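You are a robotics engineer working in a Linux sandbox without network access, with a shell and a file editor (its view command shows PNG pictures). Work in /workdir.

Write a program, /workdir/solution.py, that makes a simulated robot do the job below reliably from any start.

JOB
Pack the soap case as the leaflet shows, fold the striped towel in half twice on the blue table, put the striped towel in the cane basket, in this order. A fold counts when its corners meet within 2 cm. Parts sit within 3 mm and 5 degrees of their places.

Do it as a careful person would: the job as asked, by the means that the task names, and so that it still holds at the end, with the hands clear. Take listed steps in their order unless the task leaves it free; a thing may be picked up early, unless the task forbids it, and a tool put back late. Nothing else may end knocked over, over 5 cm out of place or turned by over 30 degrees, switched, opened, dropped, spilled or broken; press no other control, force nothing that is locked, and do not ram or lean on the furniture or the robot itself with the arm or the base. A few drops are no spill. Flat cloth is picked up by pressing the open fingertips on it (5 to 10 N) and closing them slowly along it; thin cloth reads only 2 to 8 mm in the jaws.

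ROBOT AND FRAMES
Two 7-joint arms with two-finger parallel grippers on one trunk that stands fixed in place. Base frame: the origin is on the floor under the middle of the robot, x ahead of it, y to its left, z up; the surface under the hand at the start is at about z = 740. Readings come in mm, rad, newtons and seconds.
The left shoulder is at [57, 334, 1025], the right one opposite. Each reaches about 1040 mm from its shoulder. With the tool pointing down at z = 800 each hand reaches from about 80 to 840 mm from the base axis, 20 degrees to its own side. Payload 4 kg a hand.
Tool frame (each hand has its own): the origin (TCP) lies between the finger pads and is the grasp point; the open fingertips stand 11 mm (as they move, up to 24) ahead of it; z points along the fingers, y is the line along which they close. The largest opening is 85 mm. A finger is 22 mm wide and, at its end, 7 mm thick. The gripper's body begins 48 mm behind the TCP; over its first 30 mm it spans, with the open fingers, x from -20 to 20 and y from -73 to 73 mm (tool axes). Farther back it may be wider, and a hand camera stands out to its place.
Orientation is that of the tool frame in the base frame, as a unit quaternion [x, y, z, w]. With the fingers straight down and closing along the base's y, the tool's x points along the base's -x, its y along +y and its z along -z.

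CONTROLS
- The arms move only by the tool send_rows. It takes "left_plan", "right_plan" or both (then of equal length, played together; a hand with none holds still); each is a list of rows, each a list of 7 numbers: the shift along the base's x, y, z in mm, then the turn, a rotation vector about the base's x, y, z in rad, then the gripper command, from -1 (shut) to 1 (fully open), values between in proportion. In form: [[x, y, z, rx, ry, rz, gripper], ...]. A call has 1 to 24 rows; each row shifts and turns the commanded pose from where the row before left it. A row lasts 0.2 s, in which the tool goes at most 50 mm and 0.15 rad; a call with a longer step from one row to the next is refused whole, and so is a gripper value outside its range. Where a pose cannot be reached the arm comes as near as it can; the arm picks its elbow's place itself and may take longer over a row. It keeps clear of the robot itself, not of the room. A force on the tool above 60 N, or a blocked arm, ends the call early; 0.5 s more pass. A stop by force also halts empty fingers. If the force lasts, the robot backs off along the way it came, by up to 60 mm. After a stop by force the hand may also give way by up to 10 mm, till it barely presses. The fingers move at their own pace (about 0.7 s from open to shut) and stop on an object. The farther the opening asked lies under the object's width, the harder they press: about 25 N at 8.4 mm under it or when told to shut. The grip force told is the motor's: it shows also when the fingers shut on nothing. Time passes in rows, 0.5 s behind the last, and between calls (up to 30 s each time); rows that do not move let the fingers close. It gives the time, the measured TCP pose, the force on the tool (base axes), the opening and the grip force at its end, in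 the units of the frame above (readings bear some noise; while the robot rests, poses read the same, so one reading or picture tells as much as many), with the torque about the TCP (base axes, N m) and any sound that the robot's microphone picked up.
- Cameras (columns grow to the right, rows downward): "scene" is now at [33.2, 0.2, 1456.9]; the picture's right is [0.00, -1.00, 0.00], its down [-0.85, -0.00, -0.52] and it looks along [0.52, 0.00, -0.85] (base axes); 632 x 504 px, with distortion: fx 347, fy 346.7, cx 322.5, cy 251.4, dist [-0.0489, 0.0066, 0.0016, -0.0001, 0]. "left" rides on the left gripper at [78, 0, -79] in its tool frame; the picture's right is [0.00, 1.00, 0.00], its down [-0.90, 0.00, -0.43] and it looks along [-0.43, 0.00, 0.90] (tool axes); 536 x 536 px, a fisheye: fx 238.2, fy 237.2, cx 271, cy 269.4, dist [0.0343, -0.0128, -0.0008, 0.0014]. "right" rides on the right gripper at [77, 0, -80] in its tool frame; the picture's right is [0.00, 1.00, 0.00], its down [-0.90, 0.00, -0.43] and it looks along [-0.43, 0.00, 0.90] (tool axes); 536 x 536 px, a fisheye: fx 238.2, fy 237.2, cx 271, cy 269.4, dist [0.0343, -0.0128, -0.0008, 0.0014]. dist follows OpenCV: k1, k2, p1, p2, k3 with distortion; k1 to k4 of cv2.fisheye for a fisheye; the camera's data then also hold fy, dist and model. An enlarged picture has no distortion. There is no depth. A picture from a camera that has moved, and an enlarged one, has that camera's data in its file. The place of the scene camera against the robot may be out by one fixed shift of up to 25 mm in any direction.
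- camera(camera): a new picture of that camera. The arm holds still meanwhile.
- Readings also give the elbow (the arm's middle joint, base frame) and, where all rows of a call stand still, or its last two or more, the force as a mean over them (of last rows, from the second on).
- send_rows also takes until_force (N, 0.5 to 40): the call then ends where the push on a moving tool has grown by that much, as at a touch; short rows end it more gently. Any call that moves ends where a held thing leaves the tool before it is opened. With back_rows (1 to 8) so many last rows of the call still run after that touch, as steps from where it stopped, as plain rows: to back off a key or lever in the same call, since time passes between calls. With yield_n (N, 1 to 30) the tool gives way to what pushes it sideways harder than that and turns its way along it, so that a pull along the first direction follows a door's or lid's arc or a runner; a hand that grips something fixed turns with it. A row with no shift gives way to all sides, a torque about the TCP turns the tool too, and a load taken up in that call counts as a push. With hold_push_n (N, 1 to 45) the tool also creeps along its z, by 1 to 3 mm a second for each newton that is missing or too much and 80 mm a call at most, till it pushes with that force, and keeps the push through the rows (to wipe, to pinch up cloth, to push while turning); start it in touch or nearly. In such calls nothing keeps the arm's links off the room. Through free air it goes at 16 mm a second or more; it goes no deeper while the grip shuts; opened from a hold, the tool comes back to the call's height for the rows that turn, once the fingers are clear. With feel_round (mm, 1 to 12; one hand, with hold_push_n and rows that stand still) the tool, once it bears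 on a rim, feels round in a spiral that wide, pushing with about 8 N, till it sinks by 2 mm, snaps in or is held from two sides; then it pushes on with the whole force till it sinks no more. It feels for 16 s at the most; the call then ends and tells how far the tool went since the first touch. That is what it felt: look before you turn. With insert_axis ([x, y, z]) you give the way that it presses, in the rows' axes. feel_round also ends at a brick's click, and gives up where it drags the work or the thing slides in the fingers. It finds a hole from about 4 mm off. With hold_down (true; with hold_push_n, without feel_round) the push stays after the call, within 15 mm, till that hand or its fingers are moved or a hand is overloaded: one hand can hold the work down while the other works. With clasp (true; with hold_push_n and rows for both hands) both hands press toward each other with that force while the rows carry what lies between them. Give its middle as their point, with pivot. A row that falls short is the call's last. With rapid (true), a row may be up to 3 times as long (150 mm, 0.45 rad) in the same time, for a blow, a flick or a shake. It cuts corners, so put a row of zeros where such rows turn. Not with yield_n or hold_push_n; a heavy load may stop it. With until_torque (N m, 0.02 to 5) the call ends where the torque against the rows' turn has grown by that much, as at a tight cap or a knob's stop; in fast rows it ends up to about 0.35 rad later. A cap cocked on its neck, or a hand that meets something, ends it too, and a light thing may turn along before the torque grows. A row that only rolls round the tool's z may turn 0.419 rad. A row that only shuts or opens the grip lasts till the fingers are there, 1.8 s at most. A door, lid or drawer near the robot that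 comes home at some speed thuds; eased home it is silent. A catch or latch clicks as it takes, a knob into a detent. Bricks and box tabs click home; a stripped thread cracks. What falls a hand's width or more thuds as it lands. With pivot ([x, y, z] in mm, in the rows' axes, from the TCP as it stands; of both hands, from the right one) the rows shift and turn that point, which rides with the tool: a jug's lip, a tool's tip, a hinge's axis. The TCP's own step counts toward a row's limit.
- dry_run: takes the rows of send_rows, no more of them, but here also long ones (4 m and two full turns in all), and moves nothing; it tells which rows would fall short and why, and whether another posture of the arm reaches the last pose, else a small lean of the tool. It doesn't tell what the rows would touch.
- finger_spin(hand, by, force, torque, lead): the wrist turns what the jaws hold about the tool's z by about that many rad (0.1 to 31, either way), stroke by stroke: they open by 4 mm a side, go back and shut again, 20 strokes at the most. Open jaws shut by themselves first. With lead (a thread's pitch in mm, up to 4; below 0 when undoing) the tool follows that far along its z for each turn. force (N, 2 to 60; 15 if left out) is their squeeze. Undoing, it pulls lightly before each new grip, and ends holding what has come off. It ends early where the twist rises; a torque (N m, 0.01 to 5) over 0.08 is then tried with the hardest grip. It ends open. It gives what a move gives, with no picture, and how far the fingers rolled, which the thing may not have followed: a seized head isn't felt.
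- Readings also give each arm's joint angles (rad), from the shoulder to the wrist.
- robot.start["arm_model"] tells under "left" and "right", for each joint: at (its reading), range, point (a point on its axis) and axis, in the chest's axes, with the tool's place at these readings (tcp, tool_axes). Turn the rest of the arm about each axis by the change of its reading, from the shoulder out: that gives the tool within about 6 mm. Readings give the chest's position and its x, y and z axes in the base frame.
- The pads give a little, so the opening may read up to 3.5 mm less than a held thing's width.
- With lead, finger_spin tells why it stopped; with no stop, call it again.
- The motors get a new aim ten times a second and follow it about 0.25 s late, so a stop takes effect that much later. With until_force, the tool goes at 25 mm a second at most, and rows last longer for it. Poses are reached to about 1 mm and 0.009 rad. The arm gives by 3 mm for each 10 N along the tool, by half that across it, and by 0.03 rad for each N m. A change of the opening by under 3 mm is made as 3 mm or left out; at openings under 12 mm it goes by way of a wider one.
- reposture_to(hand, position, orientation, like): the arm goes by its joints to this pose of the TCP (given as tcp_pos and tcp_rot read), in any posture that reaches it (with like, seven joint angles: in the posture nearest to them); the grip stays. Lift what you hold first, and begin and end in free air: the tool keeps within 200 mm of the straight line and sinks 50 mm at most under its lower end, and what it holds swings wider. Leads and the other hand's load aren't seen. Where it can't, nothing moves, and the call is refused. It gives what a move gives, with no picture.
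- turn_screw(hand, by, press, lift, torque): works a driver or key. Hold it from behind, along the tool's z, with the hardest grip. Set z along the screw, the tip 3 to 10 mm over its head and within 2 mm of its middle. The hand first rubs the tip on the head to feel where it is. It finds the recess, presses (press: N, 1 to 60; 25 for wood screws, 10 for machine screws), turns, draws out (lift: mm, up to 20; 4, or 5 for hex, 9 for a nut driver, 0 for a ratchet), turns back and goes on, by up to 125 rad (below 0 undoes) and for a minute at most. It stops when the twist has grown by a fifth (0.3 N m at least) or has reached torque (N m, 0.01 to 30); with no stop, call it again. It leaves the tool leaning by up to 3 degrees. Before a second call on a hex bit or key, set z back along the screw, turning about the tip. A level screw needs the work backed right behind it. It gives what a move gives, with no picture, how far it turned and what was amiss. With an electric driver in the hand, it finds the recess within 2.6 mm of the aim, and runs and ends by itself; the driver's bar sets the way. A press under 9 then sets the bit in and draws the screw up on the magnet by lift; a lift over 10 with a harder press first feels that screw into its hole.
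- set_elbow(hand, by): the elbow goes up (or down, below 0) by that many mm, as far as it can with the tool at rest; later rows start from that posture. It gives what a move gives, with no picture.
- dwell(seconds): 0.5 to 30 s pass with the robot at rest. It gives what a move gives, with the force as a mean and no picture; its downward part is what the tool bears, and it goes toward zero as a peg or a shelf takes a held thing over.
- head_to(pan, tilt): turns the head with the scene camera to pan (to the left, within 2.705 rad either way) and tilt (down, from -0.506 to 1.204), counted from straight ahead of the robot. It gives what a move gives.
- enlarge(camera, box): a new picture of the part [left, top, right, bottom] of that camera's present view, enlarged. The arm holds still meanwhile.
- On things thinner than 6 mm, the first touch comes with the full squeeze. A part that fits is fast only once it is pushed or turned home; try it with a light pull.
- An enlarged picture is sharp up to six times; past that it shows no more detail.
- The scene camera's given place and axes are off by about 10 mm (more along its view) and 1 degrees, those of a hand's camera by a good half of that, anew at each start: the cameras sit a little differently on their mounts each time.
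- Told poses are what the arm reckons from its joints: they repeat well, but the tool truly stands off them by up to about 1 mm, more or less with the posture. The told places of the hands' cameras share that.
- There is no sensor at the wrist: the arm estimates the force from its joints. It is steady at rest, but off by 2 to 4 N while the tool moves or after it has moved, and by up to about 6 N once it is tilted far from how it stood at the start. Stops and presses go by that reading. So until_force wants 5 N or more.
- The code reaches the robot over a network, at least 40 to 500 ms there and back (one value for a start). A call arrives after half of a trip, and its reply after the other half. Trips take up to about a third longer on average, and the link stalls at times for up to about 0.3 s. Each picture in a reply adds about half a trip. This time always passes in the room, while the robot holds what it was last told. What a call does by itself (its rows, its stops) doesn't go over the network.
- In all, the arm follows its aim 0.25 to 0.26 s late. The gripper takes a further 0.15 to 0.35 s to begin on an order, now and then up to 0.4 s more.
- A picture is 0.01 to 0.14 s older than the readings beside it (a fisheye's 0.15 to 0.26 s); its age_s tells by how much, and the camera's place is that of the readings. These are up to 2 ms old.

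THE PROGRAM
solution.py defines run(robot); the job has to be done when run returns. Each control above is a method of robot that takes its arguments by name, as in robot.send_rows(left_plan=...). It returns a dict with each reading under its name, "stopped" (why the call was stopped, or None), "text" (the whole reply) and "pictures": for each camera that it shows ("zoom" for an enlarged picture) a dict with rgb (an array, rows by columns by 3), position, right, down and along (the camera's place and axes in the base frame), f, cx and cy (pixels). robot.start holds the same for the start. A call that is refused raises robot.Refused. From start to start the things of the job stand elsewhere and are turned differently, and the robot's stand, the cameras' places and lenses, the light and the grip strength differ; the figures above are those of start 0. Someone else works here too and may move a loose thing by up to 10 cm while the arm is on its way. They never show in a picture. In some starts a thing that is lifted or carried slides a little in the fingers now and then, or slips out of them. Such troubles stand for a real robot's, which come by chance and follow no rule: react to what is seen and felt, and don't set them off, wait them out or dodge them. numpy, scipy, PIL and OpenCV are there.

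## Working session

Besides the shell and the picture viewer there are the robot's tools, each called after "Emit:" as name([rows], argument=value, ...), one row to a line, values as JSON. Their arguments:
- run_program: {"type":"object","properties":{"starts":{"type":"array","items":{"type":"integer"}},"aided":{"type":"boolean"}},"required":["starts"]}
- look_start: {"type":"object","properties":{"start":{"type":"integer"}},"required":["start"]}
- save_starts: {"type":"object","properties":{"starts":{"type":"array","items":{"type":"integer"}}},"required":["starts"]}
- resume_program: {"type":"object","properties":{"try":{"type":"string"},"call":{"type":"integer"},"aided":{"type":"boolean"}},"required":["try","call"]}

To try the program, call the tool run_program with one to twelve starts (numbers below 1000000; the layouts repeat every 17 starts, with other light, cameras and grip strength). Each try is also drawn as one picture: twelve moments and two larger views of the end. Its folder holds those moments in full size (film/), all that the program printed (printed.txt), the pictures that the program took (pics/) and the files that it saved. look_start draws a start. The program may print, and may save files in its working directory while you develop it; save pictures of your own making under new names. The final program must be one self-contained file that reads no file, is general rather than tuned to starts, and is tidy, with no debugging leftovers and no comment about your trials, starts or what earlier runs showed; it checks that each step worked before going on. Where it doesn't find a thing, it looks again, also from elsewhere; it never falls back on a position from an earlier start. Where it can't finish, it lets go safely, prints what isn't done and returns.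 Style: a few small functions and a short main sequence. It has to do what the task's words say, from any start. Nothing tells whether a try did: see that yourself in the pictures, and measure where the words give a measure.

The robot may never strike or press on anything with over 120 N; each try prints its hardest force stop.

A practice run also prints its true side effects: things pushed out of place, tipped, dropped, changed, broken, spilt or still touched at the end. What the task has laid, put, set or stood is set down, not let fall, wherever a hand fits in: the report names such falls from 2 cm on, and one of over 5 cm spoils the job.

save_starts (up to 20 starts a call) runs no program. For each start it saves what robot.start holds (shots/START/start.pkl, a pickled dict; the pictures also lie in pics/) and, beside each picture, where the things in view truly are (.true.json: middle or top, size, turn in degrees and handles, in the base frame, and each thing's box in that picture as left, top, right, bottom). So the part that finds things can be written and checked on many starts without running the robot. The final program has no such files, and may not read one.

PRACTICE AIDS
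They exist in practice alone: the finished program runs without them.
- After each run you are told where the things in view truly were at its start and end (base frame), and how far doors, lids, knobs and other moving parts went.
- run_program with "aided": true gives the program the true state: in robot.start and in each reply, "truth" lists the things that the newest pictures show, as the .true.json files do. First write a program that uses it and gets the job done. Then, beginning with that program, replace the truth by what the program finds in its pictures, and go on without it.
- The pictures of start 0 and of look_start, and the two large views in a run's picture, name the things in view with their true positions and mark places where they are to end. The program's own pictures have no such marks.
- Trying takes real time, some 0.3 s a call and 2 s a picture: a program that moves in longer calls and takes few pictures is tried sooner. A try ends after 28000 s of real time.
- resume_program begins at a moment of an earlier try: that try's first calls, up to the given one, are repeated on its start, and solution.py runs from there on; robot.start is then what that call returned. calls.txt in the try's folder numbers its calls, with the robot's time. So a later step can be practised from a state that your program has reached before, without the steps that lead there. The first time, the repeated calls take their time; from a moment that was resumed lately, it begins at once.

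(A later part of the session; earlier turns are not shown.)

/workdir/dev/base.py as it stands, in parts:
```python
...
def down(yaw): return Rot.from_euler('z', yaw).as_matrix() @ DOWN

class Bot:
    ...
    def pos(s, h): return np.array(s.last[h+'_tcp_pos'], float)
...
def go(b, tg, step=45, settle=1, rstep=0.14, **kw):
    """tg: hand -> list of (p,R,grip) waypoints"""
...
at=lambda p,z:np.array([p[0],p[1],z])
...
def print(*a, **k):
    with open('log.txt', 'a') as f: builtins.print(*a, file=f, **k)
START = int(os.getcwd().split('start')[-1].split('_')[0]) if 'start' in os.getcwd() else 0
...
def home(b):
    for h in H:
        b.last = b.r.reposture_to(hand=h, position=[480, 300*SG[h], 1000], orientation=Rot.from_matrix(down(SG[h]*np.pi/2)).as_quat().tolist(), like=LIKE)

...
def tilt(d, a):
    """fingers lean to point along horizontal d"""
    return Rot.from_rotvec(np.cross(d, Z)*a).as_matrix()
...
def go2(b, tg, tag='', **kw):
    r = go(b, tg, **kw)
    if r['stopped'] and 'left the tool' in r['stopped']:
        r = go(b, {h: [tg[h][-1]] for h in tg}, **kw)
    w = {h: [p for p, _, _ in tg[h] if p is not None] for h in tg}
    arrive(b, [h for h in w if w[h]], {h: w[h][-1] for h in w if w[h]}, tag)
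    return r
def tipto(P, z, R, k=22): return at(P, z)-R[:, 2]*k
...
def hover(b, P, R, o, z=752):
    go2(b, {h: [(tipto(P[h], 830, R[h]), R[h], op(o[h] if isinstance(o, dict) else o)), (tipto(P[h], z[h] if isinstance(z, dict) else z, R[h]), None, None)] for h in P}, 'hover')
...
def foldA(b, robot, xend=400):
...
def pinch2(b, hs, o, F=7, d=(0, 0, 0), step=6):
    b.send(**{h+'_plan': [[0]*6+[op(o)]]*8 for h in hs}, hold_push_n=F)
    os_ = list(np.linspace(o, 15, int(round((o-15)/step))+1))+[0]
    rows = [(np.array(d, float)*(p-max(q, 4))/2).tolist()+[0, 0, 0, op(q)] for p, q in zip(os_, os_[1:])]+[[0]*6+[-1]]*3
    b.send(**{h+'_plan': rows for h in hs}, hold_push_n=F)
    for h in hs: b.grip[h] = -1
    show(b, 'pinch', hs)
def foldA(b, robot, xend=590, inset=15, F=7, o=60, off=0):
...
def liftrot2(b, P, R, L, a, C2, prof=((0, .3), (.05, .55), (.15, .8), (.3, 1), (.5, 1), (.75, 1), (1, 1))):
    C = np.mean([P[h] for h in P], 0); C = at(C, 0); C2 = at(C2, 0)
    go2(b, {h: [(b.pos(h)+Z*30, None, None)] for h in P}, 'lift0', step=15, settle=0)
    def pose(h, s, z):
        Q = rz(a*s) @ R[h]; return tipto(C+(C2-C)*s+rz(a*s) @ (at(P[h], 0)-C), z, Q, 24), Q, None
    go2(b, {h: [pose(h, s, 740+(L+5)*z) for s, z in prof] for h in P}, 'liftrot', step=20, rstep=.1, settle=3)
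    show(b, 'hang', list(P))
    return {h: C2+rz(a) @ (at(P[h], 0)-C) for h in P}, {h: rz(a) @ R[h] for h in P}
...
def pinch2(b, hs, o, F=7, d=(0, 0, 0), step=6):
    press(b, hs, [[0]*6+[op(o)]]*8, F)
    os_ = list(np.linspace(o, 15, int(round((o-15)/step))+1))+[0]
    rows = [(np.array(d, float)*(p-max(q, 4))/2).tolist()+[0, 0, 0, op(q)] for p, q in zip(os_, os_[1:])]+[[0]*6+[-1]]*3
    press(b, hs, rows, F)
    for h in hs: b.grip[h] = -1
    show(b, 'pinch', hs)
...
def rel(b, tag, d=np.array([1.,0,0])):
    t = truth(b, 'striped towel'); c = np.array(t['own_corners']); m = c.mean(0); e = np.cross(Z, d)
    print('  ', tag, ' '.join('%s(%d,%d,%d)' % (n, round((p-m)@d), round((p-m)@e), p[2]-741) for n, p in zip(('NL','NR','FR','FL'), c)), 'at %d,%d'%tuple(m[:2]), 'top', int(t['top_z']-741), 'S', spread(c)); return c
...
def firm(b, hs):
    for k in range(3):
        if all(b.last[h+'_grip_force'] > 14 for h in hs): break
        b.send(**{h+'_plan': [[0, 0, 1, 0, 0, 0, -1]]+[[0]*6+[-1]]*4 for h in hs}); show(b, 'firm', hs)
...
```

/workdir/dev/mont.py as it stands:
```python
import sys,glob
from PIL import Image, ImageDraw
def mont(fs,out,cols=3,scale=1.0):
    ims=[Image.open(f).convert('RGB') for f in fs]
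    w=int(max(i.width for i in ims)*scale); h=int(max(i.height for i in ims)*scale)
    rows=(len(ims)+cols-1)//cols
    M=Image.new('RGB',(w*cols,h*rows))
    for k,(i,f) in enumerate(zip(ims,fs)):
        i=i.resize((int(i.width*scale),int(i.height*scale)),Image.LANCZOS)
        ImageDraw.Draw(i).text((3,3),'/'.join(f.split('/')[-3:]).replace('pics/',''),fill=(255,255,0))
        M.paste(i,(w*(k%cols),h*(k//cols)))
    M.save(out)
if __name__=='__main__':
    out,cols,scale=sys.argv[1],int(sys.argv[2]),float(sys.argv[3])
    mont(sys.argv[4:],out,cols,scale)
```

```bash
cd /workdir; ls runs | tr '\n' ' '; echo; cat runs/025_start237/log.txt | cut -c1-150; for d in runs/026_* runs/027_*; do echo $d; grep -E "^V|FOLD2|hang2|laid" $d/log.txt | cut -c1-150; done; ls runs/028_start220 runs/028_start220/pics runs/028_start220/film
```

```text
002_start1 003_start0 004_start0 005_start0 006_start16 007_start0 007_start5 007_start6 007_start8 008_start101 008_start118 008_start135 008_start16 008_start33 008_start50 008_start67 008_start84 009_start16 009_start33 009_start50 009_start67 010_start16 011_start1 011_start10 011_start12 011_start16 012_start220 012_start237 012_start254 012_start271 012_start288 012_start305 012_start322 012_start339 012_start356 012_start373 012_start390 012_start407 013_start209 013_start379 014_start209 014_start379 015_start220 015_start237 015_start254 015_start271 015_start288 015_start305 016_start220 016_start237 016_start254 016_start271 016_start288 016_start305 017_start220 017_start237 017_start254 017_start271 017_start288 017_start305 018_start220 019_start220 019_start237 020_start220 020_start237 020_start254 020_start271 020_start288 020_start305 020_start322 020_start339 021_start220 022_start220 022_start237 022_start254 022_start271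 022_start288 022_start305 023_start220 024_start220 024_start237 024_start254 024_start271 025_start220 025_start237 025_start254 025_start271 026_start220 026_start237 026_start254 026_start271 026_start288 026_start305 027_start220 027_start228 028_start220 028_start237 028_start254 028_start271 028_start288 028_start305 
V 1 -15 -3 -3
pinch 25.3  | l z765.9 o2.4 g35.6 | r z764.7 o2.4 g35.9
hang 31.5  | l z900.9 o2.4 g35.4 | r z900.2 o2.4 g36.0
   FOLD1 472,140,1 469,-262,1 473,-272,0 476,125,0 top 16 open 0.55 spread 412
pinch 52.5  | l z765.3 o1.4 g36.0 | r z764.8 o2.0 g36.0
   pinched 477,124,1 494,-253,1 499,-262,0 479,108,0 top 29 open 0.49 spread 387
hang 60.2  | l z968.9 o1.4 g35.7 | r z968.2 o2.0 g35.7
   hang2 NL(10,6,19) NR(-10,-6,24) FR(-9,-3,17) FL(8,3,22) at 416,14 top 225 S 24
   long.2 NL(9,5,0) NR(-6,-2,2) FR(-7,2,0) FL(4,-4,0) at 458,7 top 33 S 17
   edge NL(3,9,0) NR(-3,-4,5) FR(-5,-1,3) FL(4,-4,2) at 471,8 top 34 S 15
   edge.2 NL(2,6,0) NR(-2,-1,5) FR(-5,0,3) FL(5,-5,2) at 456,8 top 33 S 12
   edgehigh NL(1,8,0) NR(-1,-2,5) FR(-5,-2,3) FL(4,-3,2) at 478,1 top 51 S 12
   edgelow NL(2,12,0) NR(-3,-8,3) FR(-5,-4,1) FL(7,0,2) at 455,10 top 32 S 21
   long NL(7,15,0) NR(-5,-8,2) FR(-9,-7,0) FL(7,-1,2) at 471,8 top 32 S 27
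   FOLD2 NL(7,15,0) NR(-6,-7,2) FR(-9,-7,0) FL(7,-1,2) at 470,9 top 29 S 27
runs/026_start220
V 0 -10 0 -6 0 56 8 1
   hang2 NL(7,23,0) NR(-49,11,6) FR(20,-39,0) FL(22,4,0) at 435,-103 top 222 S 85
   laid NL(-8,19,0) NR(-14,25,0) FR(-22,-53,11) FL(44,9,0) at 449,-114 top 39 S 92
   FOLD2 NL(-9,18,0) NR(-17,26,0) FR(-22,-54,11) FL(47,10,0) at 444,-114 top 42 S 95
runs/026_start237
V 1 -7 0 -6 0 44 8 1
   hang2 NL(15,14,30) NR(-13,2,31) FR(-14,-6,18) FL(12,-10,26) at 430,28 top 224 S 37
   laid NL(10,14,0) NR(-6,11,1) FR(-12,5,0) FL(8,-30,0) at 468,22 top 41 S 44
   FOLD2 NL(10,14,0) NR(-6,11,1) FR(-12,5,0) FL(8,-30,0) at 467,23 top 42 S 44
runs/026_start254
V 2 -3 1 -6 15 56 8 1
   hang2 NL(8,22,21) NR(-10,6,26) FR(0,-17,4) FL(4,-11,9) at 430,11 top 224 S 43
   laid NL(14,21,0) NR(4,11,0) FR(-14,-10,1) FL(-4,-22,0) at 464,28 top 31 S 46
   FOLD2 NL(14,21,0) NR(5,11,0) FR(-14,-10,1) FL(-4,-22,0) at 464,29 top 32 S 47
runs/026_start271
V 3 -10 2 -4 0 56 8 0
   hang2 NL(26,-20,25) NR(-18,17,51) FR(-20,21,39) FL(10,-17,46) at 395,93 top 216 S 63
   laid NL(-13,6,0) NR(-17,-88,29) FR(11,62,0) FL(18,20,0) at 476,82 top 37 S 154
   FOLD2 NL(-12,6,0) NR(-16,-88,29) FR(12,62,0) FL(18,21,0) at 476,82 top 37 S 155
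runs/026_start288
V 4 -7 -2 -6 15 66 12 1
   hang2 NL(7,-6,20) NR(-8,18,41) FR(-5,-6,18) FL(5,-5,23) at 425,27 top 225 S 35
   laid NL(0,-16,0) NR(10,28,0) FR(-12,6,0) FL(2,-18,1) at 468,27 top 34 S 48
   FOLD2 NL(0,-16,0) NR(10,28,0) FR(-11,6,0) FL(1,-19,1) at 467,28 top 36 S 48
runs/026_start305
V 5 2 1 -6 0 44 5 0
   hang2 NL(-9,79,16) NR(-21,69,25) FR(-31,-82,0) FL(60,-66,0) at 432,-51 top 223 S 163
   laid NL(-20,85,0) NR(-12,86,1) FR(-56,-89,0) FL(88,-83,0) at 479,-49 top 36 S 200
   FOLD2 NL(-20,85,0) NR(-12,87,1) FR(-58,-89,0) FL(89,-84,0) at 478,-48 top 36 S 201
runs/027_start220
runs/027_start228
runs/028_start220:
calls.txt
film
film.png
log.txt
pics
printed.txt
solution.py

runs/028_start220/film:
00_0s.png
01_12s.png
02_27s.png
03_33s.png
04_40s.png
05_42s.png
06_54s.png
07_61s.png
08_62s.png
09_68s.png
10_76s.png
11_77s.png

runs/028_start220/pics:
000_left.json
000_left.png
000_right.json
000_right.png
000_scene.json
000_scene.png
017_scene.json
017_scene.png
024_left.json
024_left.png
029_scene.json
029_scene.png
030_left.json
030_left.png
034_scene.json
034_scene.png
```

```bash
cd /workdir; python dev/mont.py my/m.png 3 0.9 runs/028_start220/pics/030_left.png runs/028_start237/pics/03*_left.png runs/028_start254/pics/03*_left.png runs/028_start220/film/11_77s.png runs/028_start237/film/11_*.png runs/028_start254/film/11_*.png; python -c "
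from PIL import Image; print(Image.open('my/m.png').size)"
```

```text
(1728, 964)
```

View /workdir/my/m.png

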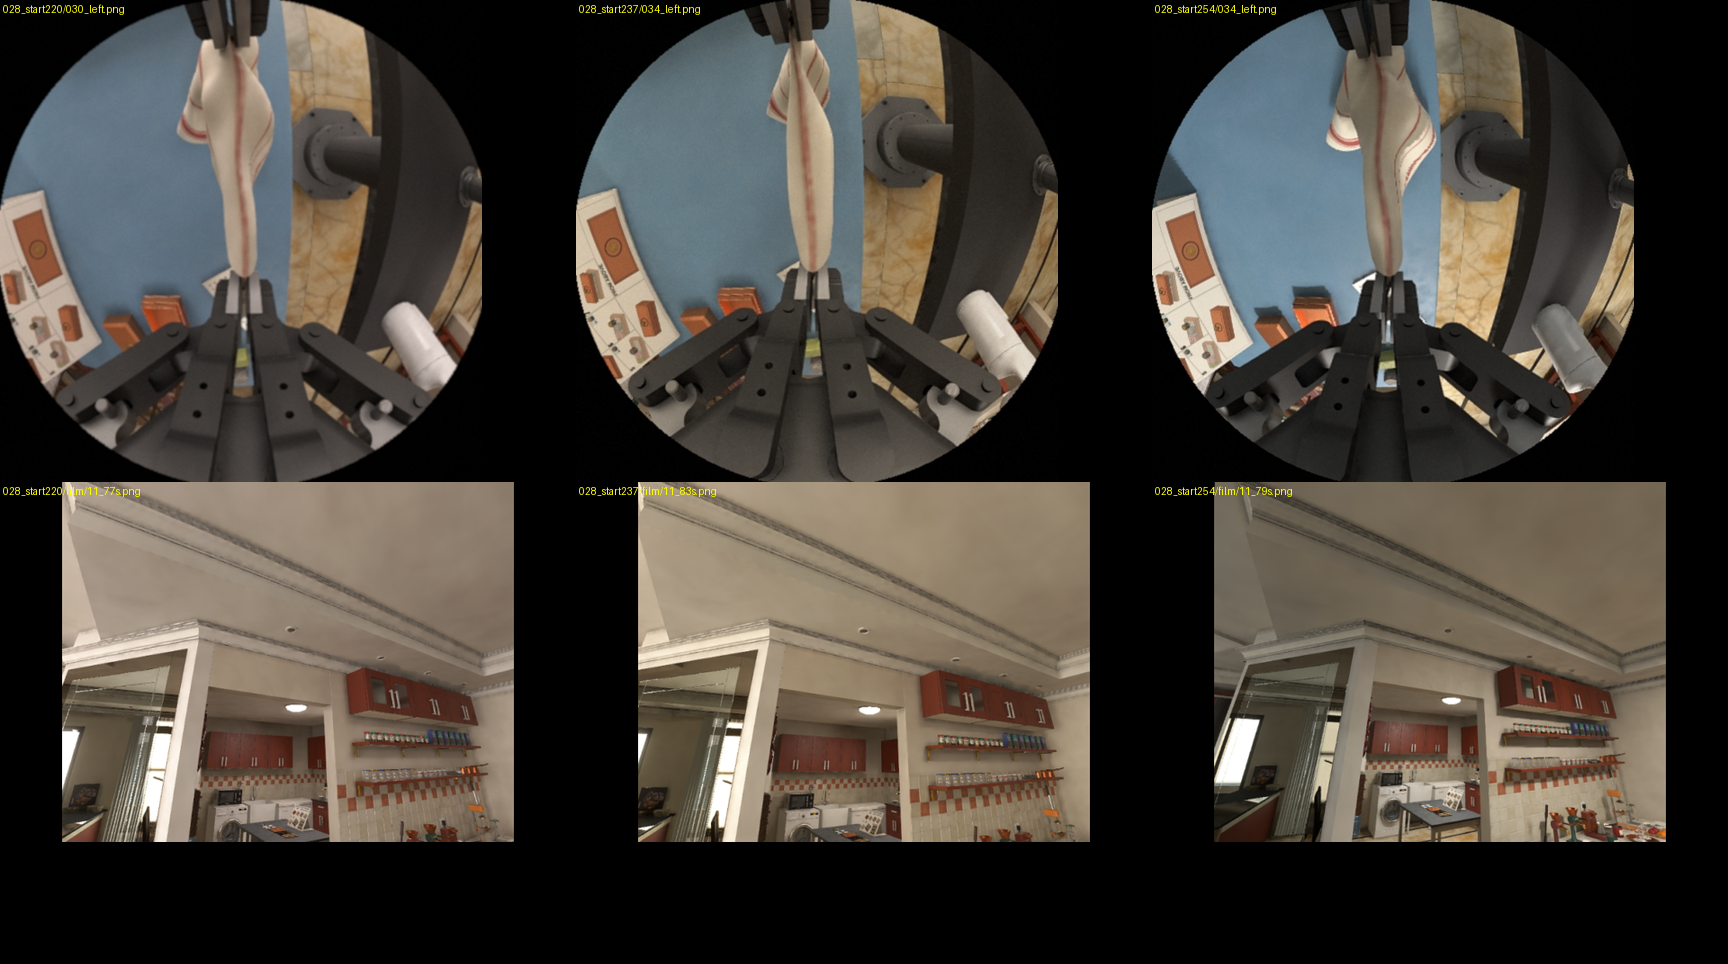

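```bash
cd /workdir; cat >> dev/base.py <<'EOF'
def run(robot):
    try: main(robot)
    except Abort: pass
def shift(b, dl, dr=None, step=10, settle=1):
    dr = dl if dr is None else dr
    go2(b, {'left': [(b.pos('left')+dl, None, None)], 'right': [(b.pos('right')+dr, None, None)]}, 'shift', step=step, settle=settle)
def path2(b, P, R, d, pts, step=20):
    """pts: (x, z, side, lean)"""
    e = np.cross(Z, d)
    def pose(h, x, z, y, lean):
        Q = tilt(-d, lean) @ R[h]; return tipto(P[h]+d*x+e*y, 740+z, Q, 24), Q, None
    go2(b, {h: [pose(h, *p) for p in pts] for h in P}, 'lay', step=step)
def hangB(b, robot, c, ex, ey, yaw, gap=2.5, lh=-.02, o=48, F=7, oh=0, tx=122, ot=-6, lt=.2, ds=0):
    M=c.mean(0); Nh=(c[0]+c[1])/2+ex*3.5; Fs=(c[2]+c[3])/2+ey*2.5
    A=ex*(Nh@ex-gap-11)+ey*(Fs@ey+oh)
    R={'left':tilt(ex,lh)@down(yaw+np.pi-.06),'right':tilt(-ex,lt)@down(yaw-np.pi)}
    P={'left':A,'right':M+ex*tx+ey*ot}
    go(b,{'left':[(at(P['left']+ey*130,880),down(yaw+2.4),None),(None,R['left'],None)],'right':[(at(P['right']-ey*130,880),down(yaw-2.4),None),(None,R['right'],None)]})
    hover(b,P,R,o); pinch2(b,H,o,F); firm(b,H)
    P['right']=P['right']+ex*ds
    P,R=liftrot2(b,P,R,200,-np.pi/2-yaw,[420,0]); rel(b,'hang2'); robot.camera(camera='left')
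    print('   force', b.last['left_contact_force'], b.last['right_contact_force'])
    return P,R
EOF
cat > dev/e3.py <<'EOF'
def main(robot):
    b=Bot(robot); home(b); V=START//17%12
    v=dict(tx=[116,125,132][V%3], ds=[0,6][V//3%2], lt=[.05,.25][V//6])
    print('V',V,v)
    c,ex,ey,yaw=foldA(b,robot,590)
    P,R=hangB(b,robot,c,ex,ey,yaw,**v); X=np.array([1.,0,0]); Y=np.array([0,1.,0])
    path2(b,P,R,X,[(-95,205,0,0),(-95,120,0,0),(170,60,0,.2),(215,11,0,.2)]); rel(b,'laid'); robot.camera(camera='left')
    shift(b,Y*15); rel(b,'+15')
    shift(b,Y*15); rel(b,'+30')
    shift(b,-Y*45); rel(b,'-15')
    path2(b,P,R,X,[(150,120,0,.1),(0,225,0,0),(-95,205,0,0)]); rel(b,'hang')
    path2(b,P,R,X,[(-95,120,0,0),(150,90,0,.2),(215,11,0,.25)]); rel(b,'laid2')
EOF
cat dev/base.py dev/e3.py > solution.py
```

```text
(no output)
```

Emit:
run_program(starts=[220,237,254,271,288,305,322,339,356,373,390,407], aided=true)

```text
start 220: the program ran to its end; ended at 62 s after 19 calls; force stops 0; side effects: hamam towel is still touched; picture: runs/029_start220/film.png
truly, at the start (base frame, mm): copper soap case middle [591.0, 302.0, 756.0], turned -89.0 degrees; soap strainer middle [437.0, 235.0, 761.0], turned 119.0 degrees; laurel soap middle [458.0, 397.0, 757.0], turned 101.0 degrees; rose soap middle [537.0, 437.0, 757.0], turned 123.0 degrees; pumice stone middle [455.0, 482.0, 757.0], turned 86.0 degrees; henna pot middle [618.0, 509.0, 757.0], turned -173.0 degrees; copper case lid middle [708.0, 364.0, 769.0], turned -80.0 degrees; striped towel middle [587.0, -70.0, 741.0], its own corners [[445.0, 140.0, 741.0], [443.0, -262.0, 741.0], [720.0, -273.0, 741.0], [722.0, 127.0, 741.0]], 100% lying open; blue table top [700.0, -20.0,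 740.0], turned -90.0 degrees; hamam basket top [577.0, -427.0, 745.0], turned -91.0 degrees; leaflet middle [920.0, 177.0, 873.0], turned -94.0 degrees
truly, at the end (base frame, mm): copper soap case middle [591.0, 302.0, 756.0], turned -89.0 degrees; soap strainer middle [437.0, 235.0, 761.0], turned 119.0 degrees; laurel soap middle [458.0, 397.0, 757.0], turned 101.0 degrees; rose soap middle [537.0, 437.0, 757.0], turned 123.0 degrees; pumice stone middle [455.0, 482.0, 757.0], turned 86.0 degrees; henna pot middle [618.0, 509.0, 757.0], turned -173.0 degrees; copper case lid middle [708.0, 364.0, 769.0], turned -80.0 degrees; striped towel middle [533.0, -66.0, 758.0], its own corners [[450.0, 101.0, 741.0], [477.0, -218.0, 743.0], [484.0, -233.0, 741.0], [454.0, 85.0, 741.0]], 42% lying open; blue table top [700.0, -20.0, 740.0], turned -90.0 degrees; hamam basket top [577.0, -427.0, 745.0], turned -91.0 degrees; cane basket middle [577.0, -427.0, 760.0], turned -91.0 degrees; leaflet middle [920.0, 177.0, 873.0], turned -94.0 degrees

start 237: the program ran to its end; ended at 62 s after 19 calls; force stops 0; side effects: hamam towel is still touched; picture: runs/029_start237/film.png
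truly, at the start (base frame, mm): copper soap case middle [591.0, 302.0, 756.0], turned -89.0 degrees; soap strainer middle [437.0, 235.0, 761.0], turned 119.0 degrees; laurel soap middle [458.0, 397.0, 757.0], turned 101.0 degrees; rose soap middle [537.0, 437.0, 757.0], turned 123.0 degrees; pumice stone middle [455.0, 482.0, 757.0], turned 86.0 degrees; henna pot middle [618.0, 509.0, 757.0], turned -173.0 degrees; copper case lid middle [708.0, 364.0, 769.0], turned -80.0 degrees; striped towel middle [587.0, -70.0, 741.0], its own corners [[445.0, 140.0, 741.0], [443.0, -262.0, 741.0], [720.0, -273.0, 741.0], [722.0, 127.0, 741.0]], 100% lying open; blue table top [700.0, -20.0, 740.0], turned -90.0 degrees; hamam basket top [577.0, -427.0, 745.0], turned -91.0 degrees; cane basket middle [577.0, -427.0, 760.0], turned -91.0 degrees
truly, at the end (base frame, mm): copper soap case middle [591.0, 302.0, 756.0], turned -89.0 degrees; soap strainer middle [437.0, 235.0, 761.0], turned 119.0 degrees; laurel soap middle [458.0, 397.0, 757.0], turned 101.0 degrees; rose soap middle [537.0, 437.0, 757.0], turned 123.0 degrees; pumice stone middle [455.0, 482.0, 757.0], turned 86.0 degrees; henna pot middle [618.0, 509.0, 757.0], turned -173.0 degrees; copper case lid middle [708.0, 364.0, 769.0], turned -80.0 degrees; striped towel middle [537.0, -70.0, 760.0], its own corners [[452.0, 97.0, 741.0], [482.0, -221.0, 742.0], [490.0, -235.0, 741.0], [458.0, 80.0, 741.0]], 42% lying open; blue table top [700.0, -20.0, 740.0], turned -90.0 degrees; hamam basket top [577.0, -427.0, 745.0], turned -91.0 degrees; cane basket middle [577.0, -427.0, 760.0], turned -91.0 degrees; leaflet middle [920.0, 177.0, 873.0], turned -94.0 degrees

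start 254: the program ran to its end; ended at 83 s after 36 calls; force stops 0; side effects: hamam towel is still touched; picture: runs/029_start254/film.png
truly, at the start (base frame, mm): copper soap case middle [591.0, 302.0, 756.0], turned -89.0 degrees; soap strainer middle [437.0, 235.0, 761.0], turned 119.0 degrees; laurel soap middle [458.0, 396.0, 757.0], turned 101.0 degrees; rose soap middle [537.0, 437.0, 757.0], turned 122.0 degrees; pumice stone middle [455.0, 482.0, 757.0], turned 86.0 degrees; henna pot middle [618.0, 509.0, 757.0], turned -173.0 degrees; copper case lid middle [708.0, 363.0, 769.0], turned -80.0 degrees; striped towel middle [586.0, -70.0, 741.0], its own corners [[445.0, 139.0, 741.0], [443.0, -262.0, 741.0], [720.0, -274.0, 741.0], [722.0, 127.0, 741.0]], 100% lying open; blue table top [700.0, -20.0, 740.0], turned -90.0 degrees; hamam basket top [576.0, -428.0, 745.0], turned -91.0 degrees
truly, at the end (base frame, mm): copper soap case middle [591.0, 302.0, 756.0], turned -89.0 degrees; soap strainer middle [437.0, 235.0, 761.0], turned 119.0 degrees; laurel soap middle [458.0, 396.0, 757.0], turned 101.0 degrees; rose soap middle [537.0, 437.0, 757.0], turned 122.0 degrees; pumice stone middle [455.0, 482.0, 757.0], turned 86.0 degrees; copper case lid middle [708.0, 363.0, 769.0], turned -80.0 degrees; striped towel middle [560.0, -3.0, 748.0], its own corners [[462.0, 57.0, 741.0], [458.0, 54.0, 743.0], [456.0, 53.0, 741.0], [462.0, 39.0, 742.0]], 26% lying open; blue table top [700.0, -20.0, 740.0], turned -90.0 degrees; hamam basket top [576.0, -428.0, 745.0], turned -91.0 degrees; leaflet middle [920.0, 176.0, 873.0], turned -94.0 degrees; cane basket middle [576.0, -428.0, 760.0], turned -91.0 degrees

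start 271: the program ran to its end; ended at 56 s after 19 calls; force stops 0; side effects: hamam towel is still touched; picture: runs/029_start271/film.png
truly, at the start (base frame, mm): copper soap case middle [591.0, 302.0, 756.0], turned -89.0 degrees; soap strainer middle [437.0, 235.0, 761.0], turned 119.0 degrees; laurel soap middle [458.0, 396.0, 757.0], turned 101.0 degrees; rose soap middle [537.0, 437.0, 757.0], turned 122.0 degrees; pumice stone middle [455.0, 482.0, 757.0], turned 86.0 degrees; henna pot middle [618.0, 509.0, 757.0], turned -173.0 degrees; copper case lid middle [708.0, 363.0, 769.0], turned -80.0 degrees; striped towel middle [586.0, -70.0, 741.0], its own corners [[445.0, 139.0, 741.0], [443.0, -262.0, 741.0], [720.0, -274.0, 741.0], [722.0, 127.0, 741.0]], 100% lying open; blue table top [700.0, -20.0, 740.0], turned -90.0 degrees; hamam basket top [576.0, -428.0, 745.0], turned -91.0 degrees
truly, at the end (base frame, mm): copper soap case middle [591.0, 302.0, 756.0], turned -89.0 degrees; soap strainer middle [437.0, 235.0, 761.0], turned 119.0 degrees; laurel soap middle [458.0, 396.0, 757.0], turned 101.0 degrees; rose soap middle [537.0, 437.0, 757.0], turned 122.0 degrees; pumice stone middle [455.0, 482.0, 757.0], turned 86.0 degrees; henna pot middle [618.0, 509.0, 757.0], turned -173.0 degrees; copper case lid middle [708.0, 363.0, 769.0], turned -80.0 degrees; striped towel middle [542.0, -71.0, 759.0], its own corners [[459.0, 100.0, 741.0], [489.0, -228.0, 742.0], [496.0, -240.0, 741.0], [462.0, 83.0, 741.0]], 44% lying open; blue table top [700.0, -20.0, 740.0], turned -90.0 degrees; hamam basket top [576.0, -428.0, 745.0], turned -91.0 degrees; cane basket middle [576.0, -428.0, 760.0], turned -91.0 degrees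; leaflet middle [920.0, 176.0, 873.0], turned -94.0 degrees

start 288: the program ran to its end; ended at 54 s after 19 calls; force stops 0; side effects: hamam towel is still touched; picture: runs/029_start288/film.png
truly, at the start (base frame, mm): copper soap case middle [591.0, 302.0, 756.0], turned -89.0 degrees; soap strainer middle [437.0, 235.0, 761.0], turned 119.0 degrees; laurel soap middle [458.0, 396.0, 757.0], turned 101.0 degrees; rose soap middle [537.0, 437.0, 757.0], turned 122.0 degrees; pumice stone middle [455.0, 482.0, 757.0], turned 86.0 degrees; henna pot middle [618.0, 509.0, 757.0], turned -173.0 degrees; copper case lid middle [708.0, 363.0, 769.0], turned -80.0 degrees; striped towel middle [586.0, -70.0, 741.0], its own corners [[445.0, 139.0, 741.0], [443.0, -262.0, 741.0], [720.0, -274.0, 741.0], [722.0, 127.0, 741.0]], 100% lying open; blue table top [700.0, -20.0, 740.0], turned -90.0 degrees; hamam basket top [576.0, -428.0, 745.0], turned -91.0 degrees
truly, at the end (base frame, mm): copper soap case middle [591.0, 302.0, 756.0], turned -89.0 degrees; soap strainer middle [437.0, 235.0, 761.0], turned 119.0 degrees; laurel soap middle [458.0, 396.0, 757.0], turned 101.0 degrees; rose soap middle [537.0, 437.0, 757.0], turned 122.0 degrees; pumice stone middle [455.0, 482.0, 757.0], turned 86.0 degrees; henna pot middle [618.0, 509.0, 757.0], turned -173.0 degrees; copper case lid middle [708.0, 363.0, 769.0], turned -80.0 degrees; striped towel middle [537.0, -68.0, 760.0], its own corners [[455.0, 100.0, 742.0], [483.0, -226.0, 742.0], [488.0, -237.0, 741.0], [459.0, 85.0, 741.0]], 44% lying open; blue table top [700.0, -20.0, 740.0], turned -90.0 degrees; hamam basket top [576.0, -428.0, 745.0], turned -91.0 degrees;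 cane basket middle [576.0, -428.0, 760.0], turned -91.0 degrees; leaflet middle [920.0, 176.0, 873.0], turned -94.0 degrees

start 305: the program ran to its end; ended at 87 s after 36 calls; force stops 0; side effects: hamam towel is still touched; picture: runs/029_start305/film.png
truly, at the start (base frame, mm): copper soap case middle [591.0, 302.0, 756.0], turned -89.0 degrees; soap strainer middle [437.0, 235.0, 761.0], turned 119.0 degrees; laurel soap middle [458.0, 396.0, 757.0], turned 101.0 degrees; rose soap middle [537.0, 437.0, 757.0], turned 122.0 degrees; pumice stone middle [455.0, 482.0, 757.0], turned 86.0 degrees; henna pot middle [618.0, 509.0, 757.0], turned -173.0 degrees; copper case lid middle [708.0, 363.0, 769.0], turned -80.0 degrees; striped towel middle [586.0, -70.0, 741.0], its own corners [[445.0, 139.0, 741.0], [443.0, -262.0, 741.0], [720.0, -274.0, 741.0], [722.0, 127.0, 741.0]], 100% lying open; blue table top [700.0, -20.0, 740.0], turned -90.0 degrees; hamam basket top [576.0, -428.0, 745.0], turned -91.0 degrees
truly, at the end (base frame, mm): copper soap case middle [591.0, 302.0, 756.0], turned -89.0 degrees; soap strainer middle [437.0, 235.0, 761.0], turned 119.0 degrees; laurel soap middle [458.0, 396.0, 757.0], turned 101.0 degrees; rose soap middle [537.0, 437.0, 757.0], turned 122.0 degrees; pumice stone middle [455.0, 482.0, 757.0], turned 86.0 degrees; copper case lid middle [708.0, 363.0, 769.0], turned -80.0 degrees; striped towel middle [561.0, -8.0, 747.0], its own corners [[465.0, 34.0, 741.0], [457.0, 53.0, 743.0], [457.0, 58.0, 741.0], [464.0, 31.0, 742.0]], 26% lying open; blue table top [700.0, -20.0, 740.0], turned -90.0 degrees; hamam basket top [576.0, -428.0, 745.0], turned -91.0 degrees; leaflet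 middle [920.0, 176.0, 873.0], turned -94.0 degrees; cane basket middle [576.0, -428.0, 760.0], turned -91.0 degrees

start 322: the program ran to its end; ended at 91 s after 36 calls; force stops 0; side effects: hamam towel is still touched; picture: runs/029_start322/film.png
truly, at the start (base frame, mm): copper soap case middle [591.0, 302.0, 756.0], turned -89.0 degrees; soap strainer middle [437.0, 235.0, 761.0], turned 119.0 degrees; laurel soap middle [458.0, 397.0, 757.0], turned 101.0 degrees; rose soap middle [537.0, 437.0, 757.0], turned 123.0 degrees; pumice stone middle [455.0, 482.0, 757.0], turned 86.0 degrees; henna pot middle [618.0, 509.0, 757.0], turned -173.0 degrees; copper case lid middle [708.0, 364.0, 769.0], turned -80.0 degrees; striped towel middle [587.0, -70.0, 741.0], its own corners [[445.0, 140.0, 741.0], [443.0, -262.0, 741.0], [720.0, -273.0, 741.0], [722.0, 127.0, 741.0]], 100% lying open; blue table top [700.0, -20.0, 740.0], turned -90.0 degrees; hamam basket top [577.0, -427.0, 745.0], turned -91.0 degrees
truly, at the end (base frame, mm): copper soap case middle [591.0, 302.0, 756.0], turned -89.0 degrees; soap strainer middle [437.0, 235.0, 761.0], turned 119.0 degrees; laurel soap middle [458.0, 397.0, 757.0], turned 101.0 degrees; rose soap middle [537.0, 437.0, 757.0], turned 123.0 degrees; pumice stone middle [455.0, 482.0, 757.0], turned 86.0 degrees; copper case lid middle [708.0, 364.0, 769.0], turned -80.0 degrees; striped towel middle [558.0, -19.0, 746.0], its own corners [[457.0, 59.0, 741.0], [458.0, 17.0, 744.0], [466.0, 26.0, 745.0], [457.0, 43.0, 743.0]], 27% lying open; blue table top [700.0, -20.0, 740.0], turned -90.0 degrees; hamam basket top [577.0, -427.0, 745.0], turned -91.0 degrees; leaflet middle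 [920.0, 177.0, 873.0], turned -94.0 degrees; cane basket middle [577.0, -427.0, 760.0], turned -91.0 degrees

start 339: the program ran to its end; ended at 94 s after 36 calls; force stops 0; side effects: hamam towel is still touched; picture: runs/029_start339/film.png
truly, at the start (base frame, mm): copper soap case middle [591.0, 302.0, 756.0], turned -89.0 degrees; soap strainer middle [437.0, 235.0, 761.0], turned 119.0 degrees; laurel soap middle [458.0, 396.0, 757.0], turned 101.0 degrees; rose soap middle [537.0, 437.0, 757.0], turned 122.0 degrees; pumice stone middle [455.0, 482.0, 757.0], turned 86.0 degrees; henna pot middle [618.0, 509.0, 757.0], turned -173.0 degrees; copper case lid middle [708.0, 363.0, 769.0], turned -80.0 degrees; striped towel middle [586.0, -70.0, 741.0], its own corners [[445.0, 139.0, 741.0], [443.0, -262.0, 741.0], [720.0, -274.0, 741.0], [722.0, 127.0, 741.0]], 100% lying open; blue table top [700.0, -20.0, 740.0], turned -90.0 degrees; hamam basket top [576.0, -428.0, 745.0], turned -91.0 degrees
truly, at the end (base frame, mm): copper soap case middle [591.0, 302.0, 756.0], turned -89.0 degrees; soap strainer middle [437.0, 235.0, 761.0], turned 119.0 degrees; laurel soap middle [458.0, 396.0, 757.0], turned 101.0 degrees; rose soap middle [537.0, 437.0, 757.0], turned 122.0 degrees; copper case lid middle [708.0, 363.0, 769.0], turned -80.0 degrees; striped towel middle [553.0, -7.0, 746.0], its own corners [[456.0, 68.0, 741.0], [456.0, 50.0, 745.0], [457.0, 55.0, 744.0], [456.0, 46.0, 742.0]], 26% lying open; blue table top [700.0, -20.0, 740.0], turned -90.0 degrees; hamam basket top [576.0, -428.0, 745.0], turned -91.0 degrees; leaflet middle [920.0, 176.0, 873.0], turned -94.0 degrees; cane basket middle [576.0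, -428.0, 760.0], turned -91.0 degrees

start 356: the program ran to its end; ended at 104 s after 39 calls; force stops 0; side effects: hamam towel is still touched; picture: runs/029_start356/film.png
truly, at the start (base frame, mm): copper soap case middle [591.0, 302.0, 756.0], turned -89.0 degrees; soap strainer middle [437.0, 235.0, 761.0], turned 119.0 degrees; laurel soap middle [458.0, 396.0, 757.0], turned 101.0 degrees; rose soap middle [537.0, 437.0, 757.0], turned 122.0 degrees; pumice stone middle [455.0, 482.0, 757.0], turned 86.0 degrees; henna pot middle [618.0, 509.0, 757.0], turned -173.0 degrees; copper case lid middle [708.0, 363.0, 769.0], turned -80.0 degrees; striped towel middle [586.0, -70.0, 741.0], its own corners [[445.0, 139.0, 741.0], [443.0, -262.0, 741.0], [720.0, -274.0, 741.0], [722.0, 127.0, 741.0]], 100% lying open; blue table top [700.0, -20.0, 740.0], turned -90.0 degrees; hamam basket top [576.0, -428.0, 745.0], turned -91.0 degrees; cane basket middle [576.0, -428.0, 760.0], turned -91.0 degrees
truly, at the end (base frame, mm): copper soap case middle [591.0, 302.0, 756.0], turned -89.0 degrees; soap strainer middle [437.0, 235.0, 761.0], turned 119.0 degrees; laurel soap middle [458.0, 396.0, 757.0], turned 101.0 degrees; rose soap middle [537.0, 437.0, 757.0], turned 122.0 degrees; pumice stone middle [455.0, 482.0, 757.0], turned 86.0 degrees; copper case lid middle [708.0, 363.0, 769.0], turned -80.0 degrees; striped towel middle [550.0, -2.0, 745.0], its own corners [[456.0, 77.0, 741.0], [454.0, 55.0, 745.0], [453.0, 60.0, 743.0], [455.0, 57.0, 742.0]], 27% lying open; blue table top [700.0, -20.0, 740.0], turned -90.0 degrees; hamam basket top [576.0, -428.0, 745.0], turned -91.0 degrees; leaflet middle [920.0, 176.0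, 873.0], turned -94.0 degrees; cane basket middle [576.0, -428.0, 760.0], turned -91.0 degrees

start 373: the program ran to its end; ended at 107 s after 39 calls; force stops 0; side effects: hamam towel is still touched; picture: runs/029_start373/film.png
truly, at the start (base frame, mm): copper soap case middle [591.0, 302.0, 756.0], turned -89.0 degrees; soap strainer middle [437.0, 235.0, 761.0], turned 119.0 degrees; laurel soap middle [458.0, 396.0, 757.0], turned 101.0 degrees; rose soap middle [537.0, 437.0, 757.0], turned 122.0 degrees; pumice stone middle [455.0, 482.0, 757.0], turned 86.0 degrees; henna pot middle [618.0, 509.0, 757.0], turned -173.0 degrees; copper case lid middle [708.0, 363.0, 769.0], turned -80.0 degrees; striped towel middle [586.0, -70.0, 741.0], its own corners [[445.0, 139.0, 741.0], [443.0, -262.0, 741.0], [720.0, -274.0, 741.0], [722.0, 127.0, 741.0]], 100% lying open; blue table top [700.0, -20.0, 740.0], turned -90.0 degrees; hamam basket top [576.0, -428.0, 745.0], turned -91.0 degrees
truly, at the end (base frame, mm): copper soap case middle [591.0, 302.0, 756.0], turned -89.0 degrees; soap strainer middle [437.0, 235.0, 761.0], turned 119.0 degrees; laurel soap middle [458.0, 396.0, 757.0], turned 101.0 degrees; rose soap middle [537.0, 437.0, 757.0], turned 122.0 degrees; pumice stone middle [455.0, 482.0, 757.0], turned 86.0 degrees; copper case lid middle [708.0, 363.0, 769.0], turned -80.0 degrees; striped towel middle [557.0, -12.0, 746.0], its own corners [[453.0, 31.0, 741.0], [469.0, 60.0, 744.0], [453.0, 49.0, 743.0], [457.0, 35.0, 742.0]], 27% lying open; blue table top [700.0, -20.0, 740.0], turned -90.0 degrees; hamam basket top [576.0, -428.0, 745.0], turned -91.0 degrees; leaflet middle [920.0, 176.0, 873.0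], turned -94.0 degrees; cane basket middle [576.0, -428.0, 760.0], turned -91.0 degrees

start 390: the program ran to its end; ended at 104 s after 39 calls; force stops 0; side effects: hamam towel is still touched; picture: runs/029_start390/film.png
truly, at the start (base frame, mm): copper soap case middle [591.0, 302.0, 756.0], turned -89.0 degrees; soap strainer middle [437.0, 235.0, 761.0], turned 119.0 degrees; laurel soap middle [458.0, 396.0, 757.0], turned 101.0 degrees; rose soap middle [537.0, 437.0, 757.0], turned 122.0 degrees; pumice stone middle [455.0, 482.0, 757.0], turned 86.0 degrees; henna pot middle [618.0, 509.0, 757.0], turned -173.0 degrees; copper case lid middle [708.0, 363.0, 769.0], turned -80.0 degrees; striped towel middle [586.0, -70.0, 741.0], its own corners [[445.0, 139.0, 741.0], [443.0, -262.0, 741.0], [720.0, -274.0, 741.0], [722.0, 127.0, 741.0]], 100% lying open; blue table top [700.0, -20.0, 740.0], turned -90.0 degrees; hamam basket top [576.0, -428.0, 745.0], turned -91.0 degrees
truly, at the end (base frame, mm): copper soap case middle [591.0, 302.0, 756.0], turned -89.0 degrees; soap strainer middle [437.0, 235.0, 761.0], turned 119.0 degrees; laurel soap middle [458.0, 396.0, 757.0], turned 101.0 degrees; rose soap middle [537.0, 437.0, 757.0], turned 122.0 degrees; pumice stone middle [455.0, 482.0, 757.0], turned 86.0 degrees; copper case lid middle [708.0, 363.0, 769.0], turned -80.0 degrees; striped towel middle [551.0, -10.0, 745.0], its own corners [[453.0, 58.0, 741.0], [453.0, 41.0, 746.0], [453.0, 48.0, 744.0], [454.0, 52.0, 743.0]], 27% lying open; blue table top [700.0, -20.0, 740.0], turned -90.0 degrees; hamam basket top [576.0, -428.0, 745.0], turned -91.0 degrees; leaflet middle [920.0, 176.0, 873.0], turned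 -94.0 degrees; cane basket middle [576.0, -428.0, 760.0], turned -91.0 degrees

start 407: the program ran to its end; ended at 87 s after 39 calls; force stops 0; side effects: hamam towel is still touched; picture: runs/029_start407/film.png
truly, at the start (base frame, mm): copper soap case middle [591.0, 302.0, 756.0], turned -89.0 degrees; soap strainer middle [437.0, 235.0, 761.0], turned 119.0 degrees; laurel soap middle [458.0, 396.0, 757.0], turned 101.0 degrees; rose soap middle [537.0, 437.0, 757.0], turned 122.0 degrees; pumice stone middle [455.0, 482.0, 757.0], turned 86.0 degrees; henna pot middle [618.0, 509.0, 757.0], turned -173.0 degrees; copper case lid middle [708.0, 363.0, 769.0], turned -80.0 degrees; striped towel middle [586.0, -70.0, 741.0], its own corners [[445.0, 139.0, 741.0], [443.0, -262.0, 741.0], [720.0, -274.0, 741.0], [722.0, 127.0, 741.0]], 100% lying open; blue table top [700.0, -20.0, 740.0], turned -90.0 degrees; hamam basket top [576.0, -428.0, 745.0], turned -91.0 degrees
truly, at the end (base frame, mm): copper soap case middle [591.0, 302.0, 756.0], turned -89.0 degrees; soap strainer middle [437.0, 235.0, 761.0], turned 119.0 degrees; laurel soap middle [458.0, 396.0, 757.0], turned 101.0 degrees; rose soap middle [537.0, 437.0, 757.0], turned 122.0 degrees; pumice stone middle [455.0, 482.0, 757.0], turned 86.0 degrees; copper case lid middle [708.0, 363.0, 769.0], turned -80.0 degrees; striped towel middle [537.0, 41.0, 747.0], its own corners [[473.0, 162.0, 741.0], [491.0, 9.0, 753.0], [462.0, 117.0, 746.0], [485.0, 149.0, 743.0]], 28% lying open; blue table top [700.0, -20.0, 740.0], turned -90.0 degrees; hamam basket top [576.0, -428.0, 745.0], turned -91.0 degrees; leaflet middle [920.0, 176.0, 873.0], turned -94.0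 degrees; cane basket middle [576.0, -428.0, 760.0], turned -91.0 degrees
```

```bash
cd /workdir; for d in runs/029_*; do grep -E "^V|hang2|laid|[+-][0-9]+ NL|  hang |SHORT|STOP" $d/log.txt | cut -c1-130; done
```

```text
V 0 {'tx': 116, 'ds': 0, 'lt': 0.05}
   SHORT liftrot left 200 [464.8 -60.6 818.2] [0.71, 0.801, -0.073, 1.426, 0.038, 0.876, -0.782]
V 1 {'tx': 125, 'ds': 0, 'lt': 0.05}
   SHORT liftrot left 202 [465.5 -59.9 819.4] [0.714, 0.803, -0.063, 1.414, 0.028, 0.894, -0.768]
V 2 {'tx': 132, 'ds': 0, 'lt': 0.05}
   hang2 NL(9,7,23) NR(-13,1,26) FR(-6,-3,20) FL(9,-6,23) at 421,56 top 224 S 23
   laid NL(5,0,0) NR(-3,10,2) FR(-6,10,0) FL(5,-21,0) at 459,46 top 34 S 33
   +15 NL(4,0,0) NR(-4,10,2) FR(-6,10,0) FL(6,-20,0) at 459,49 top 34 S 32
   +30 NL(4,0,0) NR(-4,10,2) FR(-6,10,0) FL(6,-20,0) at 460,59 top 35 S 33
   -15 NL(5,0,0) NR(-3,11,2) FR(-5,11,0) FL(4,-21,0) at 465,39 top 33 S 33
   hang NL(13,8,21) NR(-7,2,25) FR(-5,-4,19) FL(-2,-6,21) at 328,53 top 222 S 22
   laid2 NL(2,6,0) NR(-2,3,2) FR(-4,2,0) FL(2,-12,1) at 459,50 top 34 S 18
V 3 {'tx': 116, 'ds': 6, 'lt': 0.05}
   SHORT liftrot left 204 [468.1 -61.2 817.6] [0.7, 0.813, -0.084, 1.4, 0.042, 0.902, -0.782]
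V 4 {'tx': 125, 'ds': 6, 'lt': 0.05}
   SHORT liftrot left 201 [467.4 -57.9 821.9] [0.693, 0.808, -0.084, 1.393, 0.031, 0.925, -0.768]
V 5 {'tx': 132, 'ds': 6, 'lt': 0.05}
   hang2 NL(6,-1,23) NR(-6,2,25) FR(-4,4,21) FL(5,-4,23) at 423,47 top 223 S 13
   laid NL(8,-18,0) NR(-5,14,2) FR(-5,18,0) FL(3,-14,1) at 461,38 top 29 S 37
   +15 NL(8,-17,0) NR(-6,14,2) FR(-6,17,0) FL(4,-14,1) at 461,42 top 30 S 37
   +30 NL(10,-17,0) NR(-7,14,2) FR(-7,16,0) FL(5,-14,1) at 462,51 top 33 S 37
   -15 NL(7,-18,0) NR(-5,14,2) FR(-6,18,0) FL(3,-14,1) at 465,29 top 30 S 37
   hang NL(14,-2,23) NR(-11,3,25) FR(-4,4,21) FL(1,-5,23) at 341,46 top 223 S 26
   laid2 NL(4,-10,0) NR(-4,9,2) FR(-4,14,0) FL(3,-13,1) at 460,44 top 29 S 28
V 6 {'tx': 116, 'ds': 0, 'lt': 0.25}
   hang2 NL(12,21,23) NR(-12,-18,28) FR(-8,-12,33) FL(8,9,23) at 414,46 top 224 S 46
   laid NL(-1,22,0) NR(-3,-20,3) FR(6,-8,4) FL(-1,6,2) at 460,40 top 29 S 43
   +15 NL(-1,22,0) NR(-3,-20,3) FR(5,-8,3) FL(0,6,2) at 459,42 top 30 S 43
   +30 NL(-1,22,0) NR(-3,-20,2) FR(5,-8,3) FL(0,6,2) at 459,56 top 29 S 43
   -15 NL(0,22,0) NR(-5,-20,2) FR(4,-8,3) FL(0,6,2) at 463,23 top 30 S 43
   hang NL(17,20,22) NR(-16,-16,28) FR(-13,-11,36) FL(11,8,24) at 327,45 top 223 S 49
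   laid2 NL(-2,23,0) NR(-2,-19,3) FR(6,-10,4) FL(-2,7,2) at 459,36 top 33 S 42
V 7 {'tx': 125, 'ds': 0, 'lt': 0.25}
   hang2 NL(12,11,21) NR(-10,-4,27) FR(-9,-3,23) FL(6,-5,21) at 417,56 top 223 S 27
   laid NL(2,15,0) NR(-2,-7,4) FR(0,-1,3) FL(0,-7,1) at 456,50 top 30 S 23
   +15 NL(2,15,0) NR(-1,-6,4) FR(-1,-1,2) FL(1,-7,1) at 456,55 top 30 S 22
   +30 NL(1,14,0) NR(-2,-6,4) FR(-1,-2,2) FL(1,-6,1) at 456,66 top 30 S 22
   -15 NL(4,14,0) NR(-2,-7,4) FR(-2,-1,2) FL(0,-7,1) at 465,43 top 30 S 22
   hang NL(16,10,22) NR(-10,-2,28) FR(-8,1,26) FL(2,-8,21) at 332,58 top 223 S 30
   laid2 NL(0,13,0) NR(0,-5,4) FR(1,0,3) FL(0,-9,1) at 456,54 top 30 S 22
V 8 {'tx': 132, 'ds': 0, 'lt': 0.25}
   hang2 NL(6,15,22) NR(-4,-4,26) FR(-3,-5,18) FL(1,-5,21) at 419,63 top 223 S 22
   laid NL(2,16,0) NR(-2,-8,4) FR(-3,-4,2) FL(2,-4,1) at 453,61 top 29 S 25
   +15 NL(2,16,0) NR(-1,-8,4) FR(-2,-4,2) FL(2,-4,1) at 453,69 top 29 S 25
   +30 NL(2,17,0) NR(-1,-8,4) FR(-3,-4,2) FL(2,-4,1) at 453,82 top 29 S 25
   -15 NL(4,16,0) NR(-3,-8,4) FR(-3,-4,2) FL(1,-4,1) at 461,57 top 29 S 26
   hang NL(11,13,23) NR(-9,-4,27) FR(-7,-3,22) FL(4,-6,22) at 336,66 top 223 S 27
   laid2 NL(2,15,0) NR(0,-7,4) FR(-2,-2,2) FL(0,-5,1) at 454,62 top 30 S 22
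V 9 {'tx': 116, 'ds': 6, 'lt': 0.25}
   hang2 NL(10,-10,18) NR(-8,7,37) FR(-9,2,20) FL(6,1,22) at 421,50 top 224 S 31
   laid NL(-3,-24,0) NR(10,21,1) FR(-6,12,0) FL(0,-8,0) at 460,42 top 35 S 47
   +15 NL(-2,-24,0) NR(8,21,0) FR(-6,12,0) FL(0,-8,0) at 460,49 top 35 S 46
   +30 NL(-2,-24,0) NR(8,21,0) FR(-6,11,0) FL(0,-9,0) at 460,63 top 34 S 46
   -15 NL(-4,-24,0) NR(10,20,0) FR(-6,12,0) FL(0,-8,0) at 465,36 top 34 S 46
   hang NL(16,-21,14) NR(-5,16,38) FR(-7,9,20) FL(-3,-3,22) at 333,46 top 223 S 49
   laid2 NL(-5,-13,0) NR(11,16,3) FR(-5,5,2) FL(-1,-9,1) at 458,43 top 31 S 33
V 10 {'tx': 125, 'ds': 6, 'lt': 0.25}
   hang2 NL(6,8,19) NR(-8,-5,25) FR(-2,-4,19) FL(4,2,21) at 420,54 top 222 S 19
   laid NL(0,9,0) NR(-1,-7,5) FR(-1,-1,3) FL(1,-1,2) at 453,53 top 28 S 17
   +15 NL(0,9,0) NR(0,-7,5) FR(0,-1,3) FL(2,-1,2) at 453,56 top 28 S 17
   +30 NL(0,9,0) NR(0,-7,5) FR(0,-1,3) FL(2,0,2) at 454,71 top 28 S 17
   -15 NL(0,8,0) NR(-2,-6,5) FR(0,-2,3) FL(2,0,2) at 463,49 top 29 S 16
   hang NL(6,7,19) NR(-6,-8,25) FR(-3,-3,22) FL(4,4,22) at 341,55 top 221 S 20
   laid2 NL(0,8,0) NR(0,-9,5) FR(0,-2,3) FL(1,2,2) at 453,49 top 28 S 18
V 11 {'tx': 132, 'ds': 6, 'lt': 0.25}
   hang2 NL(34,2,26) NR(-23,-1,54) FR(-22,4,31) FL(10,-4,37) at 454,115 top 223 S 64
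   laid NL(-2,18,0) NR(8,-12,5) FR(-9,-10,3) FL(3,4,2) at 474,135 top 27 S 32
   +15 NL(-3,18,0) NR(9,-11,5) FR(-9,-11,3) FL(3,3,2) at 470,134 top 28 S 32
   +30 NL(-5,18,0) NR(9,-10,5) FR(-7,-12,3) FL(3,4,2) at 465,134 top 27 S 32
   -15 NL(-1,18,0) NR(7,-12,5) FR(-10,-10,3) FL(3,2,2) at 481,133 top 28 S 31
   hang NL(14,6,14) NR(-18,-5,52) FR(2,-4,24) FL(2,3,30) at 287,88 top 222 S 52
   laid2 NL(-5,53,0) NR(13,-100,12) FR(-16,8,5) FL(7,40,2) at 477,109 top 31 S 155
```

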